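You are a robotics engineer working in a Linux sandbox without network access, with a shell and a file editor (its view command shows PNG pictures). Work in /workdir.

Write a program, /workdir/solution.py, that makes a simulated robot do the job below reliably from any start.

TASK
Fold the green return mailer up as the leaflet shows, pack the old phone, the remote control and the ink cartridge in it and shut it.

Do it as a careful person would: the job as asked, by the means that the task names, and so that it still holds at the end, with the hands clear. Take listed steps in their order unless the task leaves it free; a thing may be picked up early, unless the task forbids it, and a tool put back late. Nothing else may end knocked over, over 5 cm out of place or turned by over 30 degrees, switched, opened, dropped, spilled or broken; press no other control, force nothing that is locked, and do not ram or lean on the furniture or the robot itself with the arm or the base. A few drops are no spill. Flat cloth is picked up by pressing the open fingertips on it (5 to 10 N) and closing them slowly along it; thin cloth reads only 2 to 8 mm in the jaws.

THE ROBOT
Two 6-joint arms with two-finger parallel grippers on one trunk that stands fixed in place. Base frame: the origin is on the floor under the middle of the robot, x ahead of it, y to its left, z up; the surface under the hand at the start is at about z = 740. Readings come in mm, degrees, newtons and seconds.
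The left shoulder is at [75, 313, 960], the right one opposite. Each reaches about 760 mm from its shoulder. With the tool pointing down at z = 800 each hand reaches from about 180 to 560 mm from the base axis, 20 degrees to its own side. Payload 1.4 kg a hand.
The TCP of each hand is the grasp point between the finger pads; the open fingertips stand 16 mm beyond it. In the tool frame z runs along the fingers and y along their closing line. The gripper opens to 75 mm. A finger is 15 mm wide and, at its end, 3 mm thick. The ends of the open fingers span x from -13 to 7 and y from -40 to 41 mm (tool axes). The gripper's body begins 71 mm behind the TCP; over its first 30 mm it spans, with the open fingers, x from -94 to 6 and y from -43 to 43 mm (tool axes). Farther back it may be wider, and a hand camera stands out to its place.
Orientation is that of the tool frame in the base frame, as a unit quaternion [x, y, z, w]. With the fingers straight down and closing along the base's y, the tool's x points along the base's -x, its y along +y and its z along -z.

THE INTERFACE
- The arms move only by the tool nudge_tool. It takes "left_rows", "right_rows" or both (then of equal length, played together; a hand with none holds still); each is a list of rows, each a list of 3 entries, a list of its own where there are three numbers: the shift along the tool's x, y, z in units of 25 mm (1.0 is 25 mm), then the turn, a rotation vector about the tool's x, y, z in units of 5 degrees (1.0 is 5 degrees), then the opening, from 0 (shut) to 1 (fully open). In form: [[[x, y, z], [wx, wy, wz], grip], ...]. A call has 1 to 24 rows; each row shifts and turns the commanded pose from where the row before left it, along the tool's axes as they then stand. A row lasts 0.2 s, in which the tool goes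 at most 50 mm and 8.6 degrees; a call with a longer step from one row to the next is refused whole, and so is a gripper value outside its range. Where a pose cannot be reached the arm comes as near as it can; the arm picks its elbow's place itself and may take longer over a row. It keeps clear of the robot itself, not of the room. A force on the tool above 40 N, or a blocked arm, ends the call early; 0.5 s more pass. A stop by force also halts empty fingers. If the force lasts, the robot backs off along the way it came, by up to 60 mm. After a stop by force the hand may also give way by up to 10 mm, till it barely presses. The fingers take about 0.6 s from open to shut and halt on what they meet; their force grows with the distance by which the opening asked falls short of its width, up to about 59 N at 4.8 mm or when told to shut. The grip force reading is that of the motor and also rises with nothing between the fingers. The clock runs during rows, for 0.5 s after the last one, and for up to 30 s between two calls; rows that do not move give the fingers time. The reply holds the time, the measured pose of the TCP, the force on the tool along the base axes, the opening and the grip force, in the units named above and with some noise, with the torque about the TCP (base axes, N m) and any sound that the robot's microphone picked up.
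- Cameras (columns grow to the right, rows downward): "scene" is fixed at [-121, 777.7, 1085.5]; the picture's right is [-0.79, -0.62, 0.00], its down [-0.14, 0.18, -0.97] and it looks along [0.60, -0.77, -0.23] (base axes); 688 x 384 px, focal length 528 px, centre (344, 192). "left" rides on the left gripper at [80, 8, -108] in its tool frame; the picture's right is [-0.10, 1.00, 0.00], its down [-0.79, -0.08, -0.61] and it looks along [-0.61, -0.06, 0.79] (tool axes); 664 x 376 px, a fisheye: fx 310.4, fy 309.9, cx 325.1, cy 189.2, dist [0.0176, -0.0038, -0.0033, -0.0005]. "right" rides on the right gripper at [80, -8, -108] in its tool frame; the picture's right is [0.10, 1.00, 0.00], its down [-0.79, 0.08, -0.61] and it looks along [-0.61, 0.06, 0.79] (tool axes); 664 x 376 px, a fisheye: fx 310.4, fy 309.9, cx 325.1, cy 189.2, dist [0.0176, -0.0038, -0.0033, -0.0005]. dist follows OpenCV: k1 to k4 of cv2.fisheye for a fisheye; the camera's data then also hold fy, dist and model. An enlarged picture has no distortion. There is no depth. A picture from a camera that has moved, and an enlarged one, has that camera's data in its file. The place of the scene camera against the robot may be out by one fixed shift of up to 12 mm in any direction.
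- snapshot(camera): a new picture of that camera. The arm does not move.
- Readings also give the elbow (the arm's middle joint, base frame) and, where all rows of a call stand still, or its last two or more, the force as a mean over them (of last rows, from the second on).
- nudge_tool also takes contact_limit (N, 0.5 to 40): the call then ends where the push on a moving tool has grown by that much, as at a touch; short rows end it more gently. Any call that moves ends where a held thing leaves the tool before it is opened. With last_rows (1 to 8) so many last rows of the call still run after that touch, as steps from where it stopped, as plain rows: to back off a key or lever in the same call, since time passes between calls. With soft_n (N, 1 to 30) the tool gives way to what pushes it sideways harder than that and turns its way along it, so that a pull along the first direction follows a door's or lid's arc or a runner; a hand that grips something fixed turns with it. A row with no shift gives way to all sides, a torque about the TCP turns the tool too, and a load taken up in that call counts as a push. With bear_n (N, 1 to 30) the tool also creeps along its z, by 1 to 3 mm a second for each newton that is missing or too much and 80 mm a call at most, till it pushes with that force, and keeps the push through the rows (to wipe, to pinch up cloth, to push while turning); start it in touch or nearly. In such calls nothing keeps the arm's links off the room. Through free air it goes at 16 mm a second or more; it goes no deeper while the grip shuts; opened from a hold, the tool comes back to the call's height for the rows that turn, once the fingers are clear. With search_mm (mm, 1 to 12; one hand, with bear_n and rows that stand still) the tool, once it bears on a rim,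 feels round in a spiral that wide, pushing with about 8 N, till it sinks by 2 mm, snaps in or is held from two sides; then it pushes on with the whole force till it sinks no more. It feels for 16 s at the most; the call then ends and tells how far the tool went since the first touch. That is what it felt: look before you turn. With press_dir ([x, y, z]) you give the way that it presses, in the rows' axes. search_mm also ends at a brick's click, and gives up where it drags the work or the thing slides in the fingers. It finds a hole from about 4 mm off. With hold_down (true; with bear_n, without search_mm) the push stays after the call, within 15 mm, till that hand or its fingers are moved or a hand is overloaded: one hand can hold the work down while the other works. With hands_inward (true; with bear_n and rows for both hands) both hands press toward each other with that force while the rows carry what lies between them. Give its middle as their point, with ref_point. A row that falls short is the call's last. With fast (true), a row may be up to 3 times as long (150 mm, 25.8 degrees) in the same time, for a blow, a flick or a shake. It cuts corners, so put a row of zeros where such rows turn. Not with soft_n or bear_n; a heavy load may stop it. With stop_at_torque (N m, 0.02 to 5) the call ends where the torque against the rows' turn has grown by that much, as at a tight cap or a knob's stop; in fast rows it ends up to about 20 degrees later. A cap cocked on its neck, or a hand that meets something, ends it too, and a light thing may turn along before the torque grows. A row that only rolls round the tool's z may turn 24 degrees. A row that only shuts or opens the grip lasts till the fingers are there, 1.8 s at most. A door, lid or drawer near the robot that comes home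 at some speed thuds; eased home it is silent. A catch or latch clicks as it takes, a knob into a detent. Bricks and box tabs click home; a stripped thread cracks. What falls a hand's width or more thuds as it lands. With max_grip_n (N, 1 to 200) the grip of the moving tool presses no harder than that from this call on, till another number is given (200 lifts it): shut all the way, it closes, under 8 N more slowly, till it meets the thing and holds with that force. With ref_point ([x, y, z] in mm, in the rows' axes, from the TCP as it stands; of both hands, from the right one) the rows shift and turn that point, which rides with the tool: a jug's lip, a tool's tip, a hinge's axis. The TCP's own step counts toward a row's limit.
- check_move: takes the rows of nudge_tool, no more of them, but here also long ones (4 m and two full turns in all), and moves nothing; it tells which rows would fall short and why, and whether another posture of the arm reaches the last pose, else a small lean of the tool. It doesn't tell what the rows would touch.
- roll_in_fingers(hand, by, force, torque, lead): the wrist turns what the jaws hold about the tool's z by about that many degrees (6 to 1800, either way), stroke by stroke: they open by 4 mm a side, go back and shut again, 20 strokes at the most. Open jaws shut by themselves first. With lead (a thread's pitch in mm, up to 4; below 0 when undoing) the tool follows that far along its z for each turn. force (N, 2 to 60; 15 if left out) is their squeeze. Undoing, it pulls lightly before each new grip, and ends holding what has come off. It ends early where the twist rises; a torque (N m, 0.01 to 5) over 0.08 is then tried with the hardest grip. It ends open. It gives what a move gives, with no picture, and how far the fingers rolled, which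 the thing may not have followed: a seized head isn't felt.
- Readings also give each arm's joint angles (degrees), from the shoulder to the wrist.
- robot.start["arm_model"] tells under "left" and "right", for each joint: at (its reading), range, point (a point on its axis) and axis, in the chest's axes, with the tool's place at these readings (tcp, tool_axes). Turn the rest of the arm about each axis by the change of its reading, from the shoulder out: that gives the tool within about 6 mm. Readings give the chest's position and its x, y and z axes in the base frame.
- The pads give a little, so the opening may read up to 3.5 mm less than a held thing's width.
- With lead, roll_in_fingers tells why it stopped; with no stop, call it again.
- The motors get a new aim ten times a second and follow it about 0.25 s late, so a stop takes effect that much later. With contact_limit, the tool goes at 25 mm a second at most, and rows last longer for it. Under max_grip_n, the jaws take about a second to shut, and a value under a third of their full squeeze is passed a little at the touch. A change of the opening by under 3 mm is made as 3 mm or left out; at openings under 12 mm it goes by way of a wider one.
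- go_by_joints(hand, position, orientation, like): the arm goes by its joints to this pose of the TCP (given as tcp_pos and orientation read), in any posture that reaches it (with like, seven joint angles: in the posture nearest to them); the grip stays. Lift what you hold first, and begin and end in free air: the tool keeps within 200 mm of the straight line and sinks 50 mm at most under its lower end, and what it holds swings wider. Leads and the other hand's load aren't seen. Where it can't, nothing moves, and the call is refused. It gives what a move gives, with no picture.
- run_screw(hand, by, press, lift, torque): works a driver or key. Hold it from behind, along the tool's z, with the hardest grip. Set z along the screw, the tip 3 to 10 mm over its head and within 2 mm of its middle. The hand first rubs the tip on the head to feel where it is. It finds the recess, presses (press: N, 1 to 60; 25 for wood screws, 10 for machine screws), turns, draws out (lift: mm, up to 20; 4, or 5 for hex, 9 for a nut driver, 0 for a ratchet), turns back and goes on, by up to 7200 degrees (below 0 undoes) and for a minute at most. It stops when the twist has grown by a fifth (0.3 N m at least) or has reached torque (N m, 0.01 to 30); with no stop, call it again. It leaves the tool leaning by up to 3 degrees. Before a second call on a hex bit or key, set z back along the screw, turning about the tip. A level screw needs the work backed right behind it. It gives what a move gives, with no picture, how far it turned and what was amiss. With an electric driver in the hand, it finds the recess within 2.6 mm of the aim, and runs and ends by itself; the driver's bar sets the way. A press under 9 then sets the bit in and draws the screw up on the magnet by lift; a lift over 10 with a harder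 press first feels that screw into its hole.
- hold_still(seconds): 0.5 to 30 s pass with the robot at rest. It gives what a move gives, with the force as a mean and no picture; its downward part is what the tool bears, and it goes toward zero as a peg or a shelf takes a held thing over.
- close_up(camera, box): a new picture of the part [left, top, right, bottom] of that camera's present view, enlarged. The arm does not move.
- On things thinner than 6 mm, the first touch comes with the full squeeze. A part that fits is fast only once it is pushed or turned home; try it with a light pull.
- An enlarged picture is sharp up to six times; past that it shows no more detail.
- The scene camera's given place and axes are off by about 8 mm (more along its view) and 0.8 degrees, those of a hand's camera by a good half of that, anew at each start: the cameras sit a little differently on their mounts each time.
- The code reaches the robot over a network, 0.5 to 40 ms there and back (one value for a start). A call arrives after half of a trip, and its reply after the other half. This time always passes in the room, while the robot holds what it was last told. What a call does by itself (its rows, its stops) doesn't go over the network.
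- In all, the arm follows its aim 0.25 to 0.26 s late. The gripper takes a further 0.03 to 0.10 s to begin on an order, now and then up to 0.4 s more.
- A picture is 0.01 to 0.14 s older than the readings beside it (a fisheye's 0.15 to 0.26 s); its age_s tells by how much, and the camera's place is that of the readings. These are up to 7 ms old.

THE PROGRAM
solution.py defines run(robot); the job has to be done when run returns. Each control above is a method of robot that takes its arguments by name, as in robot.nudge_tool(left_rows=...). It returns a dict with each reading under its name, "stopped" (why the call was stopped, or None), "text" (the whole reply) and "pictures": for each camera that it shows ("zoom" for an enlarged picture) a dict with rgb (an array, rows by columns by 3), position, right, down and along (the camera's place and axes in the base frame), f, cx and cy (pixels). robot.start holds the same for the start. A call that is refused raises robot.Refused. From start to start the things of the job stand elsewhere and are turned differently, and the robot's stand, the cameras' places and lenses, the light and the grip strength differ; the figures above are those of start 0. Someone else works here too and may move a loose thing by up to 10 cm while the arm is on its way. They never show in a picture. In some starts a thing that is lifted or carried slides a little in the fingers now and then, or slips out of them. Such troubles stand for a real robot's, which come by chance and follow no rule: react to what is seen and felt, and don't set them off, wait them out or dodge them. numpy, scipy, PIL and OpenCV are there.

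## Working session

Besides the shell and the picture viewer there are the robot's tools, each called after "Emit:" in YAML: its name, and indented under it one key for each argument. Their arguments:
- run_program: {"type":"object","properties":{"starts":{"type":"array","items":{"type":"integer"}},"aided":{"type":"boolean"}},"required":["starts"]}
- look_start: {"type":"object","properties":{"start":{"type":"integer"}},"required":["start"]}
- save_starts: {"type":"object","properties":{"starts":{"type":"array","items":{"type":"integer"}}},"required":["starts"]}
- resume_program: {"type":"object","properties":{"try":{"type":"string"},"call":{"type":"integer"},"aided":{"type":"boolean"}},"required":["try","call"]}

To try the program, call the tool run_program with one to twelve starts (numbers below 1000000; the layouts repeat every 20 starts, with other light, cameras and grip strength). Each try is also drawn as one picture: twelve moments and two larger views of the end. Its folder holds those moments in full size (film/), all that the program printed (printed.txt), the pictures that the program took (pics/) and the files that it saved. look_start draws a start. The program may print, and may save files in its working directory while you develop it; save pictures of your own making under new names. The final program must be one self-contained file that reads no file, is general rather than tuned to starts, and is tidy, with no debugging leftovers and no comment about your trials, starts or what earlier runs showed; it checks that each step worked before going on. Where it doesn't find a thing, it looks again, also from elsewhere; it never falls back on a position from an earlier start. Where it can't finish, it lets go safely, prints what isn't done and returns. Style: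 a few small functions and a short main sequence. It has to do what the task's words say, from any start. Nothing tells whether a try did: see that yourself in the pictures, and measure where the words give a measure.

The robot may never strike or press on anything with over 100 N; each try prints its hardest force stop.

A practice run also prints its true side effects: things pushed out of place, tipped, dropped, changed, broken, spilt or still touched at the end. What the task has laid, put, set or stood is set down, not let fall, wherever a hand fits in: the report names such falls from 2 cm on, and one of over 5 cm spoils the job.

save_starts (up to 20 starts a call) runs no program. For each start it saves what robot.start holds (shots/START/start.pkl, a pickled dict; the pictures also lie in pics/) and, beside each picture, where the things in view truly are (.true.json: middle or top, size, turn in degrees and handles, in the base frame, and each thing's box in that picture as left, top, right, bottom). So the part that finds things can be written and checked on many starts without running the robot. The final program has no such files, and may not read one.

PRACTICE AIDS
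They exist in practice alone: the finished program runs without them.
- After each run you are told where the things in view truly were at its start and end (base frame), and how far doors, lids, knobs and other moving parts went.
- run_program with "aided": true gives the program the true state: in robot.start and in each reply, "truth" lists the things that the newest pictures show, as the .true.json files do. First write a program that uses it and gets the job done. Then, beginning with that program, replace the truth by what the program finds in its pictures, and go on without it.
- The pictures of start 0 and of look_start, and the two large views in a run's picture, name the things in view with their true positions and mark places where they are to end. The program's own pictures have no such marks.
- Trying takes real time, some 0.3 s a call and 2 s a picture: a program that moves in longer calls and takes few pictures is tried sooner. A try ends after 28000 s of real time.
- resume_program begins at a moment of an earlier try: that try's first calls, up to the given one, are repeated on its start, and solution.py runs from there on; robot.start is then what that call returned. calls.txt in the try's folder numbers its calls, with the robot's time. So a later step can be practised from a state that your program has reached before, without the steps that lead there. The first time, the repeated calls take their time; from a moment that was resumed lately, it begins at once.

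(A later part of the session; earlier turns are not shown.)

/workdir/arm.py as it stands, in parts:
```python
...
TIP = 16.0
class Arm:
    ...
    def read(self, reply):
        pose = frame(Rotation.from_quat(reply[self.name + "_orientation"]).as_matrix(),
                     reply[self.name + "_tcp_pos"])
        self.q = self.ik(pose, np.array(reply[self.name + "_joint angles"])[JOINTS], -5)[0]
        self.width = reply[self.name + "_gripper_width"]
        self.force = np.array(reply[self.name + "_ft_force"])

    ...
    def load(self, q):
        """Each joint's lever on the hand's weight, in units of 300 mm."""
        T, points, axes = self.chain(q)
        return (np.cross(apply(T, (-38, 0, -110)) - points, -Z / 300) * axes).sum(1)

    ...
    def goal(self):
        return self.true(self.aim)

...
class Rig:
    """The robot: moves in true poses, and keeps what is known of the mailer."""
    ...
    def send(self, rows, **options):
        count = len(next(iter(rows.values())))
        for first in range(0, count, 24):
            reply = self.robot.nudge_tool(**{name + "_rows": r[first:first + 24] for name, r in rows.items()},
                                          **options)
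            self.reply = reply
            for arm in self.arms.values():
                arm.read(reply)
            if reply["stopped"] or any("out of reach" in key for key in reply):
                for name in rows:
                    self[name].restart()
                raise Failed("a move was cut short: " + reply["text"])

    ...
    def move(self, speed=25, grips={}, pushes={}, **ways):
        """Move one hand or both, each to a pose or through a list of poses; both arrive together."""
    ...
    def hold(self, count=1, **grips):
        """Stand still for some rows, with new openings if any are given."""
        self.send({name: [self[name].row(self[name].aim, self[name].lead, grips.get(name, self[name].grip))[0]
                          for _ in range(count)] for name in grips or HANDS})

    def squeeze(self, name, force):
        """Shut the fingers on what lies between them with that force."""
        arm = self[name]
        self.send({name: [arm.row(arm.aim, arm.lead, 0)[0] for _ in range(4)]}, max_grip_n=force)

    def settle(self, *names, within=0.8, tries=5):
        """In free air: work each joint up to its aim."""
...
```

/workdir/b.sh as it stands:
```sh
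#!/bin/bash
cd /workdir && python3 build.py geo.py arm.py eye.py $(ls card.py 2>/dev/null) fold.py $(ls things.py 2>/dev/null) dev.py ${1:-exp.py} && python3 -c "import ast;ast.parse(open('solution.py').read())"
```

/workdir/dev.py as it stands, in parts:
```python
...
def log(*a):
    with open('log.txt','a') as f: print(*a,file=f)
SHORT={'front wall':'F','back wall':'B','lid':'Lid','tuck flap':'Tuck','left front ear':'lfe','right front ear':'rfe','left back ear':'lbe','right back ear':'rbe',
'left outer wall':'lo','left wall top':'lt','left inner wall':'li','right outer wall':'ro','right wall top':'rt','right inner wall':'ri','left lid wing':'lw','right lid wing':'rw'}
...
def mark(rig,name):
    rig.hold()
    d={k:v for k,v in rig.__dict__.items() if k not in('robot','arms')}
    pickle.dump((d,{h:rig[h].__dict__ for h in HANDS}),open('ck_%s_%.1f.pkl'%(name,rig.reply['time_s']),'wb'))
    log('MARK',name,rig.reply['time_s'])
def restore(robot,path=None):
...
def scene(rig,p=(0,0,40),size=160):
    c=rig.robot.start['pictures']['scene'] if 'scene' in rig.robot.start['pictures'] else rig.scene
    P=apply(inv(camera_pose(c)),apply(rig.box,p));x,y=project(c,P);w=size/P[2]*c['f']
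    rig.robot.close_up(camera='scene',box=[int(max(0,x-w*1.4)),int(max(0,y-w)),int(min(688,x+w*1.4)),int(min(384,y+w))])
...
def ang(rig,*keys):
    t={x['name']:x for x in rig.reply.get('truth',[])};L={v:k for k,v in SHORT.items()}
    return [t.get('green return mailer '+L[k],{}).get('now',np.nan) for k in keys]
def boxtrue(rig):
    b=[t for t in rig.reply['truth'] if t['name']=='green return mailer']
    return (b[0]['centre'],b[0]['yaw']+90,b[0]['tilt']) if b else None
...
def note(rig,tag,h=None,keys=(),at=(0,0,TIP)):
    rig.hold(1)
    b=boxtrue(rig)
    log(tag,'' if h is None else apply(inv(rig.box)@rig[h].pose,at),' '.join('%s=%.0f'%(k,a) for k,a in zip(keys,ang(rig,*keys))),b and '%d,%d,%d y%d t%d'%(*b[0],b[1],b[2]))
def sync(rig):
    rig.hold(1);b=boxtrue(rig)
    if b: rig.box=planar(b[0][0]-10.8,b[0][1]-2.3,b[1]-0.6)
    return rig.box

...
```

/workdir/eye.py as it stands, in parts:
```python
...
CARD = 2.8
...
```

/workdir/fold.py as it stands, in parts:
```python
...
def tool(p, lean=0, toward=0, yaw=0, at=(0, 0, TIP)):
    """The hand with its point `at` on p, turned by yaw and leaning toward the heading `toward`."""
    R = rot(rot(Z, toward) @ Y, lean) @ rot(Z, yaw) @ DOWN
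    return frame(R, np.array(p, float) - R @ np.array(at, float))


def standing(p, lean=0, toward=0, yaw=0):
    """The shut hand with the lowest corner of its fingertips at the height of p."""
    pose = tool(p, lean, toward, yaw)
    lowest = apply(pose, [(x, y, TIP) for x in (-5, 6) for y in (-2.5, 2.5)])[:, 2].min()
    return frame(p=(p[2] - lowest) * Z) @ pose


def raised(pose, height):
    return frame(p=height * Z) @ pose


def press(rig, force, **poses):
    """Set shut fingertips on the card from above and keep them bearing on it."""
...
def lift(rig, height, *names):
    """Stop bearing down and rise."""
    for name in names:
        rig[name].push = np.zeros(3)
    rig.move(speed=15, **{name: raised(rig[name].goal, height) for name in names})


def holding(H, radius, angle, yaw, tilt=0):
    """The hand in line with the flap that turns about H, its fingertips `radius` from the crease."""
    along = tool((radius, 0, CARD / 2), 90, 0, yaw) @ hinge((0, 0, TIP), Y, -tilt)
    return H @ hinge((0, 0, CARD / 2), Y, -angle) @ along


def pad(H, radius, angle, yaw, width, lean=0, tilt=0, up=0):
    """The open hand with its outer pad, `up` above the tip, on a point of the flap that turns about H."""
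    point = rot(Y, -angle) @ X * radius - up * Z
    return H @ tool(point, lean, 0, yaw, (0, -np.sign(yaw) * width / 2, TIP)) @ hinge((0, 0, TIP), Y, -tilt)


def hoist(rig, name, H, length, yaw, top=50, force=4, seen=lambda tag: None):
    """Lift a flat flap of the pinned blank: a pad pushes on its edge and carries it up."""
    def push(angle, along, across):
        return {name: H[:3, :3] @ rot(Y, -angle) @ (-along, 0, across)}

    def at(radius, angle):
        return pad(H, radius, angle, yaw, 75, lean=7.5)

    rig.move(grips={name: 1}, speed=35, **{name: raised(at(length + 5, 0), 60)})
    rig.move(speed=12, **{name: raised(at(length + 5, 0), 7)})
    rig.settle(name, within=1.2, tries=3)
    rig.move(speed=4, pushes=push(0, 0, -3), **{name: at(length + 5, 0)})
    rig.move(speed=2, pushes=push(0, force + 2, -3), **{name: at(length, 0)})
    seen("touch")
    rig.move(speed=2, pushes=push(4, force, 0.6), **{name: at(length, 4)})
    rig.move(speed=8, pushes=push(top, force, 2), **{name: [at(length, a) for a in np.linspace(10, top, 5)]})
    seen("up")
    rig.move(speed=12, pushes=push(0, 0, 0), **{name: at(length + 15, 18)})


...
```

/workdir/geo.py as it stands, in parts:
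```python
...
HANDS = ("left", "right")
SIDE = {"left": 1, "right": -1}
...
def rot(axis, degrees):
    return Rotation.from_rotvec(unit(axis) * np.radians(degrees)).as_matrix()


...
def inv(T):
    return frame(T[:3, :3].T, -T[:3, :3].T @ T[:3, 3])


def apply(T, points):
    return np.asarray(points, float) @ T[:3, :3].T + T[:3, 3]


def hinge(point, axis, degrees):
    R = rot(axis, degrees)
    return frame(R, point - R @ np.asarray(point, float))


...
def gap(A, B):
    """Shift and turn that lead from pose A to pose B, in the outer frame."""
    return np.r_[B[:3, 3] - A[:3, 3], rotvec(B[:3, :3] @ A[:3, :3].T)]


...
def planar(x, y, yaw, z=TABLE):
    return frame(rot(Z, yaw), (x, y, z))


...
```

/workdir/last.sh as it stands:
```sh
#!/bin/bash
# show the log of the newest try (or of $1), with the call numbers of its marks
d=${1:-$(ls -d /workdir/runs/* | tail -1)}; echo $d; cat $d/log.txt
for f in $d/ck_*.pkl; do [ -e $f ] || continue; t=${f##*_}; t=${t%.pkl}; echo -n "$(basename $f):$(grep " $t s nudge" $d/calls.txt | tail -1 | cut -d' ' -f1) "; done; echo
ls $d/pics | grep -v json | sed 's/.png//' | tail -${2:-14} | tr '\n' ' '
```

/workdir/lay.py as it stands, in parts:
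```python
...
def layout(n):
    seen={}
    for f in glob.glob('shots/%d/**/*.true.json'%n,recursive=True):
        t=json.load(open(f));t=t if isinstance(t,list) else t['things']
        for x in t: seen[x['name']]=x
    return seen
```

```bash
cd /workdir && cat dev.py exp.py rch.py lay.py
```

```text
from fold import *
import pickle, glob, os, time
np.set_printoptions(precision=1, suppress=True, linewidth=220)
LOG=[]
def log(*a):
    with open('log.txt','a') as f: print(*a,file=f)
SHORT={'front wall':'F','back wall':'B','lid':'Lid','tuck flap':'Tuck','left front ear':'lfe','right front ear':'rfe','left back ear':'lbe','right back ear':'rbe',
'left outer wall':'lo','left wall top':'lt','left inner wall':'li','right outer wall':'ro','right wall top':'rt','right inner wall':'ri','left lid wing':'lw','right lid wing':'rw'}
def state(reply):
    if 'truth' not in reply: return ''
    t={x['name']:x for x in reply['truth']};b=t.get('green return mailer')
    s='box %s y%d t%d;'%([int(x) for x in b['centre']],b['yaw']+90,b['tilt']) if b else ''
    return s+';'.join('%s=%d'%(v,t['green return mailer '+k]['now']) for k,v in SHORT.items() if 'green return mailer '+k in t)
def say(rig,tag,*hands,at=(0,0,TIP)):
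    s=''
    for h in hands:
        a=rig[h];p=apply(inv(rig.box)@a.pose,at);d=p-apply(inv(rig.box)@a.goal,at)
        s+=' %s%s off%s w%.1f'%(h[0].upper(),p,d,a.width)
    snd=[l for l in rig.reply['text'].split('\n') if 'sound' in l or 'hear' in l]
    st=state(rig.reply);old=getattr(say,'old',set());say.old=old_new=set(st.split(';'))
    log('%.0f'%rig.reply['time_s'],tag,s,'|',' '.join(x for x in st.split(';') if x not in old and not x.endswith('=0')),*snd)
def mark(rig,name):
    rig.hold()
    d={k:v for k,v in rig.__dict__.items() if k not in('robot','arms')}
    pickle.dump((d,{h:rig[h].__dict__ for h in HANDS}),open('ck_%s_%.1f.pkl'%(name,rig.reply['time_s']),'wb'))
    log('MARK',name,rig.reply['time_s'])
def restore(robot,path=None):
    best=None
    for f in sorted(glob.glob('/workdir/runs/*/ck_*.pkl'),reverse=True):
        if abs(float(f.split('_')[-1][:-4])-robot.start['time_s'])<0.15 and os.path.getsize(f)>0:
            d,arms=pickle.load(open(f,'rb'))
            e=sum(np.abs(np.array(d['reply'][h+'_tcp_pos'])-robot.start[h+'_tcp_pos']).sum() for h in HANDS)
            if best is None or e<best[0]-0.3: best=(e,f,d,arms)
    e,f,d,arms=best;log('restored',f,e)
    rig=Rig.__new__(Rig);rig.__dict__.update(d);rig.robot=robot;rig.arms={}
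    for h in HANDS:
        rig.arms[h]=Arm.__new__(Arm);rig[h].push=np.zeros(3);rig[h].pusher=np.array([0,0,TIP]);rig[h].__dict__.update(arms[h])
    return rig
def scene(rig,p=(0,0,40),size=160):
    c=rig.robot.start['pictures']['scene'] if 'scene' in rig.robot.start['pictures'] else rig.scene
    P=apply(inv(camera_pose(c)),apply(rig.box,p));x,y=project(c,P);w=size/P[2]*c['f']
    rig.robot.close_up(camera='scene',box=[int(max(0,x-w*1.4)),int(max(0,y-w)),int(min(688,x+w*1.4)),int(min(384,y+w))])
def prepare(robot):
    rig=Rig(robot);rig.scene={k:v for k,v in robot.start['pictures']['scene'].items() if k!='rgb'}
    b=[t for t in robot.start['truth'] if t['name']=='green return mailer'][0]
    box=planar(*b['centre'][:2],b['yaw']+90)
    rig.move(left=tool((280,250,920)),right=tool((280,-250,920)),speed=40)
    views=[];tips={}
    for h in HANDS:
        s=SIDE[h];mine=[]
        for p,tilt,toward,yaw in (((290,130,900),0,0,0),((250,120,810),25,90,-20),((400,100,820),20,0,-80),((330,20,830),25,150,-30),((380,150,800),15,-90,30),((260,50,850),10,180,-100),((420,190,860),30,60,-60)):
            rig.move(**{h:tool((p[0],s*p[1],p[2]),tilt,s*toward,s*yaw)},speed=40);rig.hold(1)
            v=rig.look(h);v['blank'],v['spread'],n=fit_blank(v,inv(rig.camera(v))@box);mine.append(v)
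            if n>60: views.append(v)
        tips[h]=(mine[0],finger_tips(mine,rig[h]))
        rig.move(**{h:tool((280,s*280,880))},speed=40)
    rig.box,res=calibrate(rig,views,tips,box)
    log('box',gap(box,rig.box),'res',np.abs(res[36:]).max(),res[-8:]*.4)
    return rig
def ang(rig,*keys):
    t={x['name']:x for x in rig.reply.get('truth',[])};L={v:k for k,v in SHORT.items()}
    return [t.get('green return mailer '+L[k],{}).get('now',np.nan) for k in keys]
def boxtrue(rig):
    b=[t for t in rig.reply['truth'] if t['name']=='green return mailer']
    return (b[0]['centre'],b[0]['yaw']+90,b[0]['tilt']) if b else None
def run(robot):
    try: trial(robot)
    except (Failed,robot.Refused) as e: log('FAILED',[l for l in str(e).split('\n') if 'reach' in l or 'stop' in l or 'block' in l] or str(e)[:200])
    except Exception as e:
        import traceback;log(traceback.format_exc()[-600:])

def note(rig,tag,h=None,keys=(),at=(0,0,TIP)):
    rig.hold(1)
    b=boxtrue(rig)
    log(tag,'' if h is None else apply(inv(rig.box)@rig[h].pose,at),' '.join('%s=%.0f'%(k,a) for k,a in zip(keys,ang(rig,*keys))),b and '%d,%d,%d y%d t%d'%(*b[0],b[1],b[2]))
def sync(rig):
    rig.hold(1);b=boxtrue(rig)
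    if b: rig.box=planar(b[0][0]-10.8,b[0][1]-2.3,b[1]-0.6)
    return rig.box

def drag(rig,goal):
    grab=lambda B:{h:B@standing((0,SIDE[h]*135,CARD),0,0,-60*SIDE[h]) for h in HANDS}
    B=sync(rig);press(rig,3,**grab(B));rig.move(speed=8,**grab(goal))
    for k in range(3):
        rig.hold(2);d=gap(sync(rig),goal)
        if np.linalg.norm(d[:2])<6: break
        B=frame(p=d[:3])@(goal if k==0 else B);rig.move(speed=8,**grab(B))
    lift(rig,80,*HANDS);rig.move(**{h:tool((320,SIDE[h]*280,880)) for h in HANDS});log(sync(rig)[:2,3],heading(rig.box))
def watcher(rig,h,*keys):
    return lambda tag:note(rig,'%s w%.1f %s'%(tag,rig[h].width,gap(rig[h].goal,rig[h].pose).round()),None,keys)
def park(rig,*hands): rig.move(speed=40,**{h:[raised(rig[h].goal,max(0,860-rig[h].goal[2,3])),tool((320,SIDE[h]*290,900))] for h in hands})
def trial(robot):
    rig=restore(robot)
    h,o='left','right'
    for k in range(3):
        B=sync(rig);H=B@planar(-56.5,60,180,0);seen=watcher(rig,h,'F')
        prise(rig,h,H,73.2,90,seen=seen,squeeze=15 if ang(rig,'F')[0]<10 else 22)
        mark(rig,'p%d'%k)
from fold import *
import pickle
np.set_printoptions(precision=0, suppress=True, linewidth=200)
S=pickle.load(open('shots/5/start.pkl','rb'))
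A={h:Arm(S,h) for h in HANDS}
def reach(h,poses,q=None):
    a=A[h];q=a.solve(tool((300,SIDE[h]*250,880)),a.home)[0] if q is None else q
    prev=a.fk(q);out=[]
    for P in poses:
        for p in steps(prev,[P],60): q,m=a.solve(p,q)
        prev=P;out.append((m,q))
    return out
def show(h,poses,tags=None):
    for i,(m,q) in enumerate(reach(h,poses)): print(tags[i] if tags else i,'%.0f'%m,q)
import json,glob,numpy as np
from geo import *
def layout(n):
    seen={}
    for f in glob.glob('shots/%d/**/*.true.json'%n,recursive=True):
        t=json.load(open(f));t=t if isinstance(t,list) else t['things']
        for x in t: seen[x['name']]=x
    return seen
```

View /workdir/start0/pics/000_scene.png

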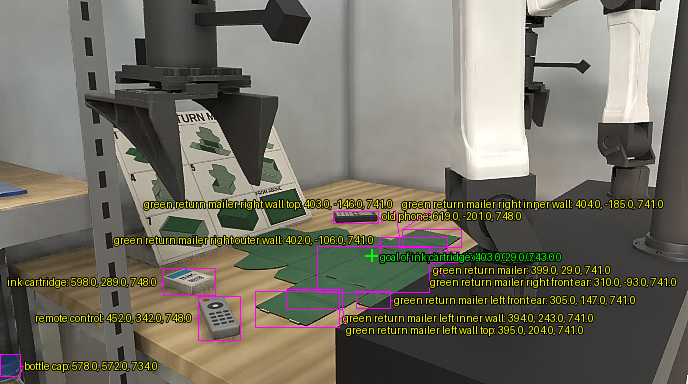

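```bash
cd /workdir && ls v | head -80; ls runs | tail -8; python3 - <<'E'
from lay import *
s=layout(0)
for k,v in s.items(): print(k, {a:b for a,b in v.items() if a not in('name','box')})
E
```

```text
003_zoom.png
005_zoom.png
008_zoom.png
010_zoom.png
013_zoom.png
015_zoom.png
017_zoom.png
a.png
ortho.npy
scenes0.png
scenes1.png
024_start5
025_start5
026_start5
027_start5
028_start5
029_start5
030_start5
031_start5
green return mailer {'centre': [399.0, 29.0, 741.0], 'size': [196.0, 113.0, 3.0], 'yaw': -89.0, 'tilt': 0, 'foot_top_z': [740.0, 743.0]}
old phone {'centre': [619.0, -201.0, 748.0], 'size': [44.0, 102.0, 16.0], 'yaw': 136.0, 'tilt': 0, 'foot_top_z': [740.0, 756.0]}
green return mailer inside {'top': [403.0, 29.0, 743.0], 'size': [152.0, 86.0], 'yaw': -89.0}
remote control {'centre': [452.0, 342.0, 748.0], 'size': [38.0, 110.0, 16.0], 'yaw': -117.0, 'tilt': 0, 'foot_top_z': [740.0, 756.0]}
ink cartridge {'centre': [598.0, 289.0, 748.0], 'size': [48.0, 77.0, 16.0], 'yaw': -86.0, 'tilt': 0, 'foot_top_z': [740.0, 756.0]}
green return mailer right inner wall {'centre': [404.0, -185.0, 741.0], 'handles': [[404.0, -213.0, 741.0]], 'moves': 'turns', 'axis': [-1.0, -0.02, 0.0], 'pivot': [403.0, -149.0, 741.0], 'now': 0.0, 'shut_open': [90.0, 0.0]}
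green return mailer right wall top {'centre': [403.0, -146.0, 741.0], 'moves': 'turns', 'axis': [-1.0, -0.02, 0.0], 'pivot': [403.0, -142.0, 741.0], 'now': 0.0, 'shut_open': [90.0, 0.0]}
green return mailer left inner wall {'centre': [394.0, 243.0, 741.0], 'handles': [[394.0, 271.0, 741.0]], 'moves': 'turns', 'axis': [1.0, 0.02, 0.0], 'pivot': [395.0, 207.0, 741.0], 'now': 0.0, 'shut_open': [90.0, 0.0]}
green return mailer right front ear {'centre': [310.0, -93.0, 741.0], 'handles': [[314.0, -112.0, 741.0]], 'moves': 'turns', 'axis': [-1.0, -0.02, 0.0], 'pivot': [307.0, -68.0, 741.0], 'now': -0.0, 'shut_open': [90.0, 0.0]}
green return mailer right outer wall {'centre': [402.0, -106.0, 741.0], 'moves': 'turns', 'axis': [-1.0, -0.02, 0.0], 'pivot': [401.0, -69.0, 741.0], 'now': -0.0, 'shut_open': [90.0, 0.0]}
green return mailer left wall top {'centre': [395.0, 204.0, 741.0], 'moves': 'turns', 'axis': [1.0, 0.02, 0.0], 'pivot': [395.0, 200.0, 741.0], 'now': 0.0, 'shut_open': [90.0, 0.0]}
bottle cap {'centre': [578.0, 572.0, 734.0], 'size': [32.0, 32.0, 13.0], 'yaw': -94.0, 'tilt': 0, 'foot_top_z': [727.0, 740.0]}
green return mailer left front ear {'centre': [305.0, 147.0, 741.0], 'handles': [[308.0, 166.0, 741.0]], 'moves': 'turns', 'axis': [1.0, 0.02, 0.0], 'pivot': [303.0, 122.0, 741.0], 'now': -0.0, 'shut_open': [90.0, 0.0]}
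```

```bash
cd /workdir && for r in 029 030; do sed -n '/^def trial/,$p' runs/${r}_start5/solution.py; cat runs/${r}_start5/log.txt; done; sed -n '/^def scoop/,/^def /p' runs/025_start5/solution.py; ls runs/030_start5 runs/030_start5/film; tail -3 runs/030_start5/calls.txt | cut -c1-200
```

```text
def trial(robot):
    rig=restore(robot)
    for key,h,o,u,v,turn,L,yaw in(('F','left','right',-56.5,70,180,73.2,90),('lbe','left','right',88,95,90,52,-90),('rbe','right','left',88,-95,-90,52,90)):
        B=sync(rig);s=SIDE[h];H=B@planar(u,v,turn,0);seen=watcher(rig,h,key)
        press(rig,20,**{o:B@standing((0,-s*60,CARD),30,-s*90,0)})
        take(rig,h,H,L,yaw,seen=seen)
        lift(rig,40,o);park(rig,o)
        crease(rig,h,lambda a:holding(H,L-30,a,yaw,25),90,146,20,seen)
        park(rig,h);mark(rig,key)
    scene(rig,(0,0,40))

restored /workdir/runs/027_start5/ck_x345_94.6.pkl 0.8999999999999204
touch w75.0 [ 3.  3.  2.  0. -0.  0.]  F=0 351,13,741 y1 t0
up w75.0 [19. -6.  1. -1. -4.  0.]  F=0 351,13,741 y1 t0
FAILED ["left hand out of reach, approached as far as the arm can: row 6 (row 6: the arm would meet the robot's body; short by 7.0 mm and 1.0 degrees)"]
def trial(robot):
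    rig=restore(robot)
    h,o='left','right';B=sync(rig);H=B@planar(-56.5,70,180,0)
    press(rig,20,**{o:B@standing((0,-60,CARD),30,-90,0)})
    at=lambda r,a:pad(H,r,a,90,75,lean=5)
    def seen(tag):
        rig.hold(2);log(tag,apply(inv(H)@rig[h].pose,[(0,-37.5,TIP),(0,37.5,TIP)]).ravel(),rig[h].force,rig.reply['left_torque'],ang(rig,'F'))
    rig.move(grips={h:1},**{h:raised(at(80,0),60)});rig.move(speed=12,**{h:raised(at(80,0),7)});rig.settle(h);seen('hover');robot.snapshot(camera=h)
    for f in(1,3,6,3):
        rig.move(speed=4,pushes={h:-f*Z},**{h:at(80,0)});seen('down %d'%f)
    robot.snapshot(camera=h);scene(rig,(-130,70,30),70)
    rig.move(speed=2,pushes={h:H[:3,:3]@(-6,0,-3)},**{h:at(73,0)});seen('touch')
    robot.snapshot(camera=h)
    for a in(2,4,8,14):
        rig.move(speed=2,pushes={h:H[:3,:3]@(-4,0,.6)},**{h:at(73,a)});seen(a)
    robot.snapshot(camera=h)

restored /workdir/runs/027_start5/ck_x345_94.6.pkl 0.8999999999999204
hover [80.2 -0.7  6.7  5.5 -0.3 13.3] [ 2.3 -4.  -1.4] [0.01, 0.07, 0.09] [0.0]
down 1 [81.6 -2.5  1.3  6.8 -2.1  7.5] [-0.8 -0.5  8.1] [-0.06, 0.34, 0.11] [0.0]
down 3 [81.8 -2.5  1.1  7.  -2.2  7.3] [ 0.3 -0.1  8.4] [-0.03, 0.36, 0.1] [0.0]
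down 6 [82.4 -2.2  0.6  7.6 -1.8  6.7] [ 1.3 -1.3 12.5] [-0.03, 0.48, 0.06] [0.0]
down 3 [81.9 -2.4  1.   7.2 -2.   7. ] [0.4 0.  9.3] [-0.1, 0.37, 0.08] [0.0]
touch [70.1 -4.   1.4 -4.6 -4.2  8.5] [-7.9  3.9  5.4] [-0.07, 0.24, 0.05] [0.0]
2 [69.7 -3.7  2.2 -5.  -3.9  9.5] [-4.4 -0.5 -3.4] [-0.14, 0.06, 0.02] [0.1]
4 [69.7 -3.7  3.7 -5.  -3.9 10.9] [-3.5 -0.3 -4.6] [-0.11, 0.06, 0.02] [1.1]
8 [69.4 -4.   7.4 -5.2 -4.2 14.5] [-5.2  0.9 -5.5] [-0.08, 0.05, 0.03] [4.1]
14 [ 50.3   5.7  22.2 -23.7   5.7  34.4] [-1.7  0.8 -2.6] [-0.05, 0.04, 0.07] [0.0]
def scoop(rig, name, H, length, yaw, angle=38, seen=lambda tag: None):
    """Slide one finger under a half-raised flap and take it by its faces."""
    pose = holding(H, 36, angle, yaw)
    before = frame(p=H[:3, :3] @ (length - 30, 0, 2)) @ pose
    rig.move(grips={name: 0.6}, **{name: [raised(before, 40), before]})
    rig.settle(name, within=1.5, tries=2)
    seen("before")
    rig.move(speed=8, **{name: pose})
    seen("under")
    rig.squeeze(name, 200)
    seen("shut")

import pickle, glob, os, time
np.set_printoptions(precision=1, suppress=True, linewidth=220)
LOG=[]
def log(*a):
runs/030_start5:
calls.txt
film
film.png
log.txt
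pics
printed.txt
solution.py

runs/030_start5/film:
00_94s.png
01_99s.png
02_99s.png
03_106s.png
04_106s.png
05_111s.png
06_111s.png
07_118s.png
08_118s.png
09_124s.png
10_124s.png
11_130s.png
115 128.9 s nudge_tool
116 129.9 s nudge_tool
117 129.9 s snapshot
```

```bash
cd /workdir
cat > exp.py <<'E'
def trial(robot):
    rig=restore(robot)
    h,o='left','right';B=sync(rig);H=B@planar(88,95,90,0);L=52;yaw=-90
    press(rig,20,**{o:B@standing((45,-60,CARD),30,-90,0)})
    def seen(tag):
        rig.hold(2);log(tag,apply(inv(H)@rig[h].pose,(0,rig[h].width/2,TIP)),(H[:3,:3].T@rig[h].force),ang(rig,'lbe'),boxtrue(rig))
    def push(angle, along, across): return {h: H[:3, :3] @ rot(Y, -angle) @ (-along, 0, across)}
    at=lambda r,a,up=0:pad(H,r,a,yaw,75,lean=7.5,up=up)
    rig.move(grips={h:1},speed=35,**{h:raised(at(L+5,0),60)});rig.move(speed=12,**{h:raised(at(L+5,0),7)});rig.settle(h,within=1.2,tries=3)
    rig.move(speed=4,pushes=push(0,0,-3),**{h:at(L+5,0)});seen('down')
    rig.move(speed=2,pushes=push(0,7,-3),**{h:at(L,0)});seen('touch')
    rig.move(speed=2,pushes=push(4,6,1),**{h:at(L,4)});seen(4)
    rig.move(speed=4,pushes=push(20,5,2),**{h:[at(L,a) for a in(12,20)]});seen(20)
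    rig.move(speed=6,pushes=push(45,2,2),**{h:[at(L,a) for a in(32,45)]});seen(45)
    for a,r,up in((70,L,8),(90,42,0),(115,42,0),(135,42,0),(150,42,0),(160,42,0)):
        rig.move(speed=8,pushes=push(a,0,2),**{h:at(r,a,up)});seen(a)
    scene(rig,(88,95,30),90)
    lift(rig,50,h);seen('off')
    mark(rig,'lbe')
E
./b.sh; cat runs/026_start5/log.txt | cut -c1-150 | head -30
```

```text
restored /workdir/runs/025_start5/ck_pinch_124.3.pkl 0.2999999999999883
peak 36.9@125 rest 17.6@128 17.6@134 17.6@155
36.9@163
peak 37.5@190 rest 19.3@192 19.3@199
peak 58.4@209 rest 26.9@212 26.9@218
peak 59.3@240 rest 32.9@243 32.9@249
peak 88.7@256 rest 43.9@259 43.8@265
peak 88.7@288 rest 51.3@291 51.3@298
FAILED ['the left hand cannot reach [472.  89. 791.] [ 30.  85.   8.  86. 107.  32.]']
```

Emit:
resume_program:
  try: "027_start5"
  call: 80
  aided: true

```text
start 5: the program ran to its end; ended at 133 s after 37 calls; force stops 0; side effects: return box is still touched; picture: runs/032_start5/film.png
truly, at the start (base frame, mm): green return mailer middle [303.0, 58.0, 741.0], turned -92.0 degrees; old phone middle [527.0, -242.0, 748.0], turned -64.0 degrees; green return mailer inside top [307.0, 57.0, 743.0], turned -92.0 degrees; remote control middle [517.0, 308.0, 748.0], turned -3.0 degrees; ink cartridge middle [599.0, 212.0, 748.0], turned -90.0 degrees; green return mailer right wall top middle [297.0, -117.0, 741.0], turned to 0.0 degrees (shut 90.0, open 0.0); green return mailer right outer wall middle [298.0, -77.0, 741.0], turned to -0.0 degrees (shut 90.0, open 0.0); green return mailer right inner wall middle [295.0, -156.0, 741.0], turned to 0.0 degrees (shut 90.0, open 0.0); green return mailer right back ear middle [390.0, -66.0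, 741.0], turned to 0.0 degrees (shut 90.0, open 0.0); green return mailer right front ear middle [207.0, -59.0, 741.0], turned to -0.0 degrees (shut 90.0, open 0.0); green return mailer right lid wing middle [483.0, -63.0, 741.0], turned to 0.0 degrees (shut 90.0, open 0.0); green return mailer back wall middle [397.0, 54.0, 741.0], turned to -0.0 degrees (shut 90.0, open 0.0); green return mailer front wall middle [211.0, 61.0, 741.0], turned to -0.0 degrees (shut 90.0, open 0.0); green return mailer lid middle [488.0, 51.0, 741.0], turned to -0.0 degrees (shut 90.0, open 0.0); green return mailer left inner wall middle [311.0, 271.0, 741.0], turned to 0.0 degrees (shut 90.0, open 0.0); green return mailer left back ear middle [399.0, 174.0, 741.0], turned to 0.0 degrees (shut 90.0, open 0.0)
truly, at the end (base frame, mm): green return mailer middle [351.0, 12.0, 741.0], turned -89.0 degrees; old phone middle [527.0, -242.0, 748.0], turned -64.0 degrees; green return mailer inside top [355.0, 13.0, 743.0], turned -89.0 degrees; remote control middle [517.0, 308.0, 748.0], turned -3.0 degrees; ink cartridge middle [599.0, 212.0, 748.0], turned -90.0 degrees; green return mailer right back ear middle [445.0, -105.0, 742.0], turned to 0.0 degrees (shut 90.0, open 0.0); green return mailer back wall middle [444.0, 15.0, 741.0], turned to 0.0 degrees (shut 90.0, open 0.0); green return mailer right outer wall middle [354.0, -123.0, 742.0], turned to 0.0 degrees (shut 90.0, open 0.0); green return mailer left back ear middle [440.0, 109.0, 767.0], turned to 91.5 degrees (shut 90.0, open 0.0); green return mailer right wall top middle [355.0, -162.0, 742.0], turned to 0.2 degrees (shut 90.0, open 0.0); green return mailer lid middle [535.0, 17.0, 742.0], turned to 0.0 degrees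 (shut 90.0, open 0.0); green return mailer right lid wing middle [538.0, -97.0, 742.0], turned to 0.0 degrees (shut 90.0, open 0.0); green return mailer right front ear middle [262.0, -110.0, 742.0], turned to 0.0 degrees (shut 90.0, open 0.0); green return mailer right inner wall middle [356.0, -202.0, 742.0], turned to -0.0 degrees (shut 90.0, open 0.0); green return mailer left lid wing middle [532.0, 131.0, 742.0], turned to 0.0 degrees (shut 90.0, open 0.0); green return mailer front wall middle [258.0, 10.0, 742.0], turned to 0.0 degrees (shut 90.0, open 0.0)
truly, parts that move: green return mailer right wall top turns from 90 (shut) to 0 (open) degrees: 0 at the start, 0 to 0.2 on the way, 0.2 at the end; green return mailer right outer wall turns from 90 (shut) to 0 (open) degrees: -0 at the start, -0 to -0 on the way, 0 at the end; green return mailer right inner wall turns from 90 (shut) to 0 (open) degrees: 0 at the start, 0 to 0 on the way, -0 at the end; green return mailer right back ear turns from 90 (shut) to 0 (open) degrees: 0 at the start, 0 to 0 on the way, 0 at the end; green return mailer right front ear turns from 90 (shut) to 0 (open) degrees: -0 at the start, -0 to -0 on the way, 0 at the end; green return mailer right lid wing turns from 90 (shut) to 0 (open) degrees: 0 at the start, 0 to 0 on the way, 0 at the end; green return mailer back wall turns from 90 (shut) to 0 (open) degrees: -0 at the start, -0 to -0 on the way, 0 at the end; green return mailer front wall turns from 90 (shut) to 0 (open) degrees: -0 at the start, -0 to -0 on the way, 0 at the end
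```

```bash
cd /workdir && ./last.sh
```

```text
/workdir/runs/032_start5
restored /workdir/runs/027_start5/ck_x345_94.6.pkl 0.8999999999999204
down [57.8  3.7 -0.9] [ 0.5 -0.2  6.6] [0.0] ([351.0, 13.0, 741.0], 1.0, 0)
touch [48.1  4.3 -0.2] [9.5 6.7 4. ] [0.0] ([351.0, 13.0, 741.0], 1.0, 0)
4 [48.   3.1  3.3] [ 6.2  0.9 -3.2] [2.1] ([351.0, 12.0, 741.0], 1.0, 0)
20 [46.3  3.1 17.4] [ 5.8  1.8 -2.9] [18.0] ([351.0, 12.0, 741.0], 1.0, 0)
45 [36.9  3.3 36. ] [ 3.9  1.  -2.2] [41.6] ([351.0, 12.0, 741.0], 1.0, 0)
70 [21.1  3.5 46.9] [6.7 8.3 2.9] [63.9] ([351.0, 12.0, 741.0], 1.0, 0)
90 [-2.6  3.4 52.1] [5.5 8.5 3.9] [91.2] ([351.0, 12.0, 741.0], 1.0, 0)
115 [-27.3   2.3  45.6] [4.  7.3 3.8] [121.6] ([351.0, 12.0, 741.0], 1.0, 0)
135 [-37.7   2.1  29.5] [5.1 8.2 1.6] [144.0] ([351.0, 12.0, 741.0], 1.0, 0)
150 [-40.7   0.8  18.7] [6. 9. 3.] [157.7] ([351.0, 12.0, 741.0], 1.0, 0)
160 [-42.7   0.8  12.8] [3.1 5.2 2.3] [166.0] ([351.0, 12.0, 741.0], 1.0, 0)
off [-39.    1.4  61.2] [-0.1  0.4 -2.4] [91.5] ([351.0, 12.0, 741.0], 1.0, 0)
MARK lbe 132.9
ck_lbe_132.9.pkl:117 
139_zoom 
```

```bash
cd /workdir && python3 - <<'E'
s=open('fold.py').read()
a=s.index('def holding(');b=s.index('def pad(');c=s.index('def hoist(')
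s=s[:a]+s[b:c]+'''def hoist(rig, name, H, length, yaw, force, top=45):
    """Lift a flat flap of the pinned blank: a pad pushes on its edge and carries it up."""
    def go(speed, radius, angles, push):
        rig.move(speed=speed, pushes={name: H[:3, :3] @ push},
                 **{name: [pad(H, radius, angle, yaw, 75, lean=7.5) for angle in angles]})

    above = pad(H, length + 5, 0, yaw, 75, lean=7.5)
    rig.move(grips={name: 1}, speed=35, **{name: raised(above, 60)})
    rig.move(speed=12, **{name: raised(above, 7)})
    rig.settle(name, within=1.2, tries=3)
    go(4, length + 5, [0], (0, 0, -3))
    go(2, length, [0], (-force - 1, 0, -3))
    go(2, length, [4], (-force, 0, 1))
    go(4, length, [12, 20], rot(Y, -20) @ (1 - force, 0, 2))
    go(6, length, [(20 + top) / 2, top], rot(Y, -top) @ (-force / 3, 0, 2))


def flap_angle(rig, name, H, yaw):
    """How far the outer fingertip has pushed the flap over, when that is beyond upright."""
    x, _, z = apply(inv(H) @ rig[name].pose, (0, -np.sign(yaw) * rig[name].width / 2, TIP))
    return np.degrees(np.arctan2(z - CARD / 2, x) + CARD / 2 / np.hypot(x, z)) % 360


def overfold(rig, name, H, length, yaw, force, top, seconds):
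    """Push a hoisted flap far past upright and keep it there, so that it springs back to upright."""
    def go(angles):
        rig.move(speed=8, pushes={name: H[:3, :3] @ rot(Y, -angles[-1]) @ (0, 0, force)},
                 **{name: [pad(H, length - 12, angle, yaw, 75, lean=7.5) for angle in angles]})

    rig.move(speed=8, pushes={name: H[:3, :3] @ rot(Y, -70) @ (0, 0, force)},
             **{name: pad(H, length, 70, yaw, 75, lean=7.5, up=10)})
    aim = top - 8
    go(np.linspace(90, aim, 4))
    for _ in range(4):
        rig.hold(1)
        short = top - flap_angle(rig, name, H, yaw)
        rig.note("over %.0f" % short)
        if short < 2:
            break
        aim += min(short, 10)
        go([aim])
    rig.robot.hold_still(seconds=seconds)
    lift(rig, length + 10, name)
'''
open('fold.py','w').write(s)
s=open('dev.py').read()
s+='''
def _note(rig,tag,*hands):
    rig.hold(1);s=''
    for h in hands:
        a=rig[h];d=inv(rig.box)[:3,:3]@gap(a.goal,a.pose)[:3]
        s+=' %s%s off%s w%.0f'%(h[0].upper(),apply(inv(rig.box)@a.pose,TIP*Z).round(),d.round(),a.width)
    old=rig.__dict__.setdefault('old',{});ch=[]
    for k,a in zip(SHORT.values(),ang(rig,*SHORT.values())):
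        if abs(a-old.get(k,0))>1.5: ch.append('%s=%.0f'%(k,a));old[k]=a
    b=boxtrue(rig)
    if b:
        b='[%d,%d,%d y%d t%d]'%(*b[0],b[1],b[2])
        if b!=old.get('box'): ch.append(b);old['box']=b
    log(tag+s.replace('. ',' ').replace('.]',']'),*ch,*rig.heard);rig.heard=[]
Rig.note=_note
'''
open('dev.py','w').write(s)
E
grep -n "heard" arm.py; python3 - <<'E'
import glob
for f in glob.glob('/workdir/runs/*/printed.txt'):
    t=open(f).read()
    if 'sound' in t: print(f,[l for l in t.split('\n') if 'sound' in l][:2])
import pickle
d,a=pickle.load(open(glob.glob('/workdir/runs/032_start5/ck*')[0],'rb'));print(list(d['reply'].keys()));print(d['reply']['text'][:300])
E
```

```text
149:        self.heard = []
['stopped', 'text', 'time_s', 'left_tcp_pos', 'left_orientation', 'left_ft_force', 'left_mean force', 'left_torque', 'left_gripper_width', 'left_grip_force', 'left_joint angles', 'left_elbow', 'right_tcp_pos', 'right_orientation', 'right_ft_force', 'right_mean force', 'right_torque', 'right_gripper_width', 'right_grip_force', 'right_joint angles', 'right_elbow', "left joints allow a turn about the tool's z of", "right joints allow a turn about the tool's z of", 'chest position', 'chest axes', 'truth', 'pictures']
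time_s: 132.9
left_tcp_pos: [436.6, 28.7, 823.1]
left_orientation: [-0.014, 0.998, -0.059, 0.018]
left_ft_force: [-0.7, 1.6, -2.9]
left_mean force: [-0.48, 0.5, -2.93]
left_torque: [-0.07, -0.05, 0.01]
left_gripper_width: 75.0
left_grip_force: 0.0
left_joint angles: [31.1, 53.0, 0.0, 63.4, 58.2, 85.
```

```bash
cd /workdir && python3 - <<'E'
s=open('arm.py').read()
s=s.replace('''            self.reply = reply
''','''            self.reply = reply
            self.heard += [str(reply[key]) for key in reply if "sound" in key or "hear" in key]
''')
open('arm.py','w').write(s)
s=open('fold.py').read()
s+='''

def park(rig, *names):
    rig.move(speed=40, **{name: [raised(rig[name].goal, max(0, 880 - rig[name].goal[2, 3])),
                                 tool((320, SIDE[name] * 290, 900))] for name in names})


def other(name):
    return HANDS[name == "left"]


def front_wall(rig, name):
    s, B = SIDE[name], rig.box
    H = B @ planar(-56.5, s * 50, 180, 0)
    press(rig, 25, **{other(name): B @ standing((38, -s * 50, CARD), 35, -s * 90, 0)})
    hoist(rig, name, H, 73.2, s * 90, 9)
    rig.note("hoisted", name)
    overfold(rig, name, H, 73.2, s * 90, 2, 158, 4)
    lift(rig, 60, other(name))
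    rig.note("front wall")
    park(rig, *HANDS)


def back_ear(rig, name):
    s, B = SIDE[name], rig.box
    H = B @ planar(88, s * 95, s * 90, 0)
    press(rig, 20, **{other(name): B @ standing((5, -s * 45, CARD), 25, -s * 90, 0)})
    hoist(rig, name, H, 52, -s * 90, 6)
    rig.note("hoisted", name)
    overfold(rig, name, H, 52, -s * 90, 1, 158, 3)
    lift(rig, 60, other(name))
    rig.note("back ear")
    park(rig, *HANDS)


def front_ear(rig, name):
    s, B = SIDE[name], rig.box

    def at(angle):
        return B @ hinge((-59, s * 95, 0), Z, -s * angle) @ tool((-59, s * 127, 42), yaw=s * 90)

    start = B @ tool((-59, s * 127, 42), yaw=s * 70)
    press(rig, 15, **{other(name): B @ standing((0, -s * 135, CARD), 20, -s * 90, 0)})
    rig.move(speed=35, grips={name: 0.55}, **{name: raised(start, 50)})
    rig.move(speed=12, **{name: start})
    rig.move(speed=4, grips={name: 0.1}, **{name: at(20)})
    rig.squeeze(name, 200)
    rig.note("pinched", name)
    rig.move(speed=12, **{name: [at(angle) for angle in np.linspace(20, 150, 14)]})
    rig.note("over", name)
    rig.robot.hold_still(seconds=12)
    rig.move(speed=12, **{name: [at(angle) for angle in np.linspace(150, 88, 7)]})
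    rig.hold(2, **{name: 0.3})
    lift(rig, 60, *HANDS)
    rig.note("front ear")
    park(rig, *HANDS)
'''
open('fold.py','w').write(s)
s=open('dev.py').read()
s=s.replace('def park(','def park0(')
open('dev.py','w').write(s)
E
cat > exp.py <<'E'
def trial(robot):
    rig=restore(robot)
    sync(rig);front_wall(rig,'left');mark(rig,'F')
    for h in HANDS: sync(rig);back_ear(rig,h)
    mark(rig,'be')
    for h in HANDS: sync(rig);front_ear(rig,h)
    mark(rig,'fe');scene(rig,(0,0,40))
E
./b.sh
```

```text
(no output)
```

Emit:
resume_program:
  try: "027_start5"
  call: 80
  aided: true

```text
start 5: the program ran to its end; ended at 303 s after 133 calls; force stops 0; side effects: none; picture: runs/033_start5/film.png
truly, at the start (base frame, mm): green return mailer middle [303.0, 58.0, 741.0], turned -92.0 degrees; old phone middle [527.0, -242.0, 748.0], turned -64.0 degrees; green return mailer inside top [307.0, 57.0, 743.0], turned -92.0 degrees; remote control middle [517.0, 308.0, 748.0], turned -3.0 degrees; ink cartridge middle [599.0, 212.0, 748.0], turned -90.0 degrees; green return mailer right wall top middle [297.0, -117.0, 741.0], turned to 0.0 degrees (shut 90.0, open 0.0); green return mailer right outer wall middle [298.0, -77.0, 741.0], turned to -0.0 degrees (shut 90.0, open 0.0); green return mailer right inner wall middle [295.0, -156.0, 741.0], turned to 0.0 degrees (shut 90.0, open 0.0); green return mailer right back ear middle [390.0, -66.0, 741.0], turned to 0.0 degrees (shut 90.0, open 0.0); green return mailer right front ear middle [207.0, -59.0, 741.0], turned to -0.0 degrees (shut 90.0, open 0.0); green return mailer right lid wing middle [483.0, -63.0, 741.0], turned to 0.0 degrees (shut 90.0, open 0.0); green return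 mailer back wall middle [397.0, 54.0, 741.0], turned to -0.0 degrees (shut 90.0, open 0.0); green return mailer front wall middle [211.0, 61.0, 741.0], turned to -0.0 degrees (shut 90.0, open 0.0); green return mailer lid middle [488.0, 51.0, 741.0], turned to -0.0 degrees (shut 90.0, open 0.0); green return mailer left inner wall middle [311.0, 271.0, 741.0], turned to 0.0 degrees (shut 90.0, open 0.0); green return mailer left back ear middle [399.0, 174.0, 741.0], turned to 0.0 degrees (shut 90.0, open 0.0)
truly, at the end (base frame, mm): green return mailer middle [352.0, 13.0, 742.0], turned -90.0 degrees; old phone middle [527.0, -242.0, 748.0], turned -64.0 degrees; green return mailer inside top [356.0, 13.0, 743.0], turned -90.0 degrees; remote control middle [517.0, 308.0, 748.0], turned -3.0 degrees; ink cartridge middle [599.0, 212.0, 748.0], turned -90.0 degrees; green return mailer left inner wall middle [354.0, 228.0, 742.0], turned to -0.0 degrees (shut 90.0, open 0.0); green return mailer right inner wall middle [351.0, -201.0, 742.0], turned to -0.0 degrees (shut 90.0, open 0.0); green return mailer left wall top middle [354.0, 188.0, 742.0], turned to 0.3 degrees (shut 90.0, open 0.0); green return mailer right wall top middle [351.0, -161.0, 742.0], turned to 0.4 degrees (shut 90.0, open 0.0); green return mailer left outer wall middle [353.0, 148.0, 742.0], turned to -0.0 degrees (shut 90.0, open 0.0); green return mailer left front ear middle [262.0, 134.0, 742.0], turned to 0.0 degrees (shut 90.0, open 0.0); green return mailer right outer wall middle [352.0, -122.0, 742.0], turned to -0.0 degrees (shut 90.0, open 0.0); green return mailer left back ear middle [445.0, 110.0, 767.0], turned to 85.7 degrees (shut 90.0, open 0.0); green return mailer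 right front ear middle [260.0, -106.0, 742.0], turned to 0.0 degrees (shut 90.0, open 0.0); green return mailer right back ear middle [443.0, -106.0, 748.0], turned to 15.5 degrees (shut 90.0, open 0.0); green return mailer left lid wing middle [537.0, 126.0, 742.0], turned to 0.1 degrees (shut 90.0, open 0.0)
truly, parts that move: green return mailer right wall top turns from 90 (shut) to 0 (open) degrees: 0 at the start, 0 to 0.4 on the way, 0.4 at the end; green return mailer right outer wall turns from 90 (shut) to 0 (open) degrees: -0 at the start, -0 to 0.1 on the way, -0 at the end; green return mailer right inner wall turns from 90 (shut) to 0 (open) degrees: 0 at the start, 0 to 0 on the way, -0 at the end; green return mailer right back ear turns from 90 (shut) to 0 (open) degrees: 0 at the start, 0 to 42 on the way, 15.5 at the end; green return mailer right front ear turns from 90 (shut) to 0 (open) degrees: -0 at the start, -0 to -0 on the way, 0 at the end; green return mailer right lid wing turns from 90 (shut) to 0 (open) degrees: 0 at the start, 0 to 0 on the way, 0 at the end; green return mailer back wall turns from 90 (shut) to 0 (open) degrees: -0 at the start, -0 to -0 on the way, 0 at the end; green return mailer front wall turns from 90 (shut) to 0 (open) degrees: -0 at the start, -0 to 1 on the way, 0 at the end
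```

```bash
cd /workdir && ./last.sh
```

```text
/workdir/runs/033_start5
restored /workdir/runs/027_start5/ck_x345_94.6.pkl 0.8999999999999204
hoisted L[-53  46  59] off[17 -4  3] w75 [354,14,741 y0 t0]
over 2
front wall [354,13,742 y0 t0]
MARK F 136.7
hoisted L[86 93 43] off[-2 -1  1] w75 lbe=43 [354,13,741 y0 t0]
over 3 lbe=153
over 1 lbe=156
back ear lbe=92 [353,13,741 y0 t0]
hoisted R[ 87 -82  46] off[-1 12  5] w75 lbe=86 rbe=16
over -2
back ear [353,13,742 y0 t0]
MARK be 214.1
pinched L[-48 126  44] off[0 1 2] w0 [353,13,741 y0 t0]
over L[-45  70  42] off[-2  3 -0] w0
front ear
pinched R[ -48 -127   42] off[ 0 -2 -0] w0
over R[-45 -70  39] off[-2 -3 -3] w0
front ear [352,13,742 y0 t0]
MARK fe 303.1
ck_F_136.7.pkl:108 ck_be_214.1.pkl:168 ck_fe_303.1.pkl:212 
253_zoom 
```

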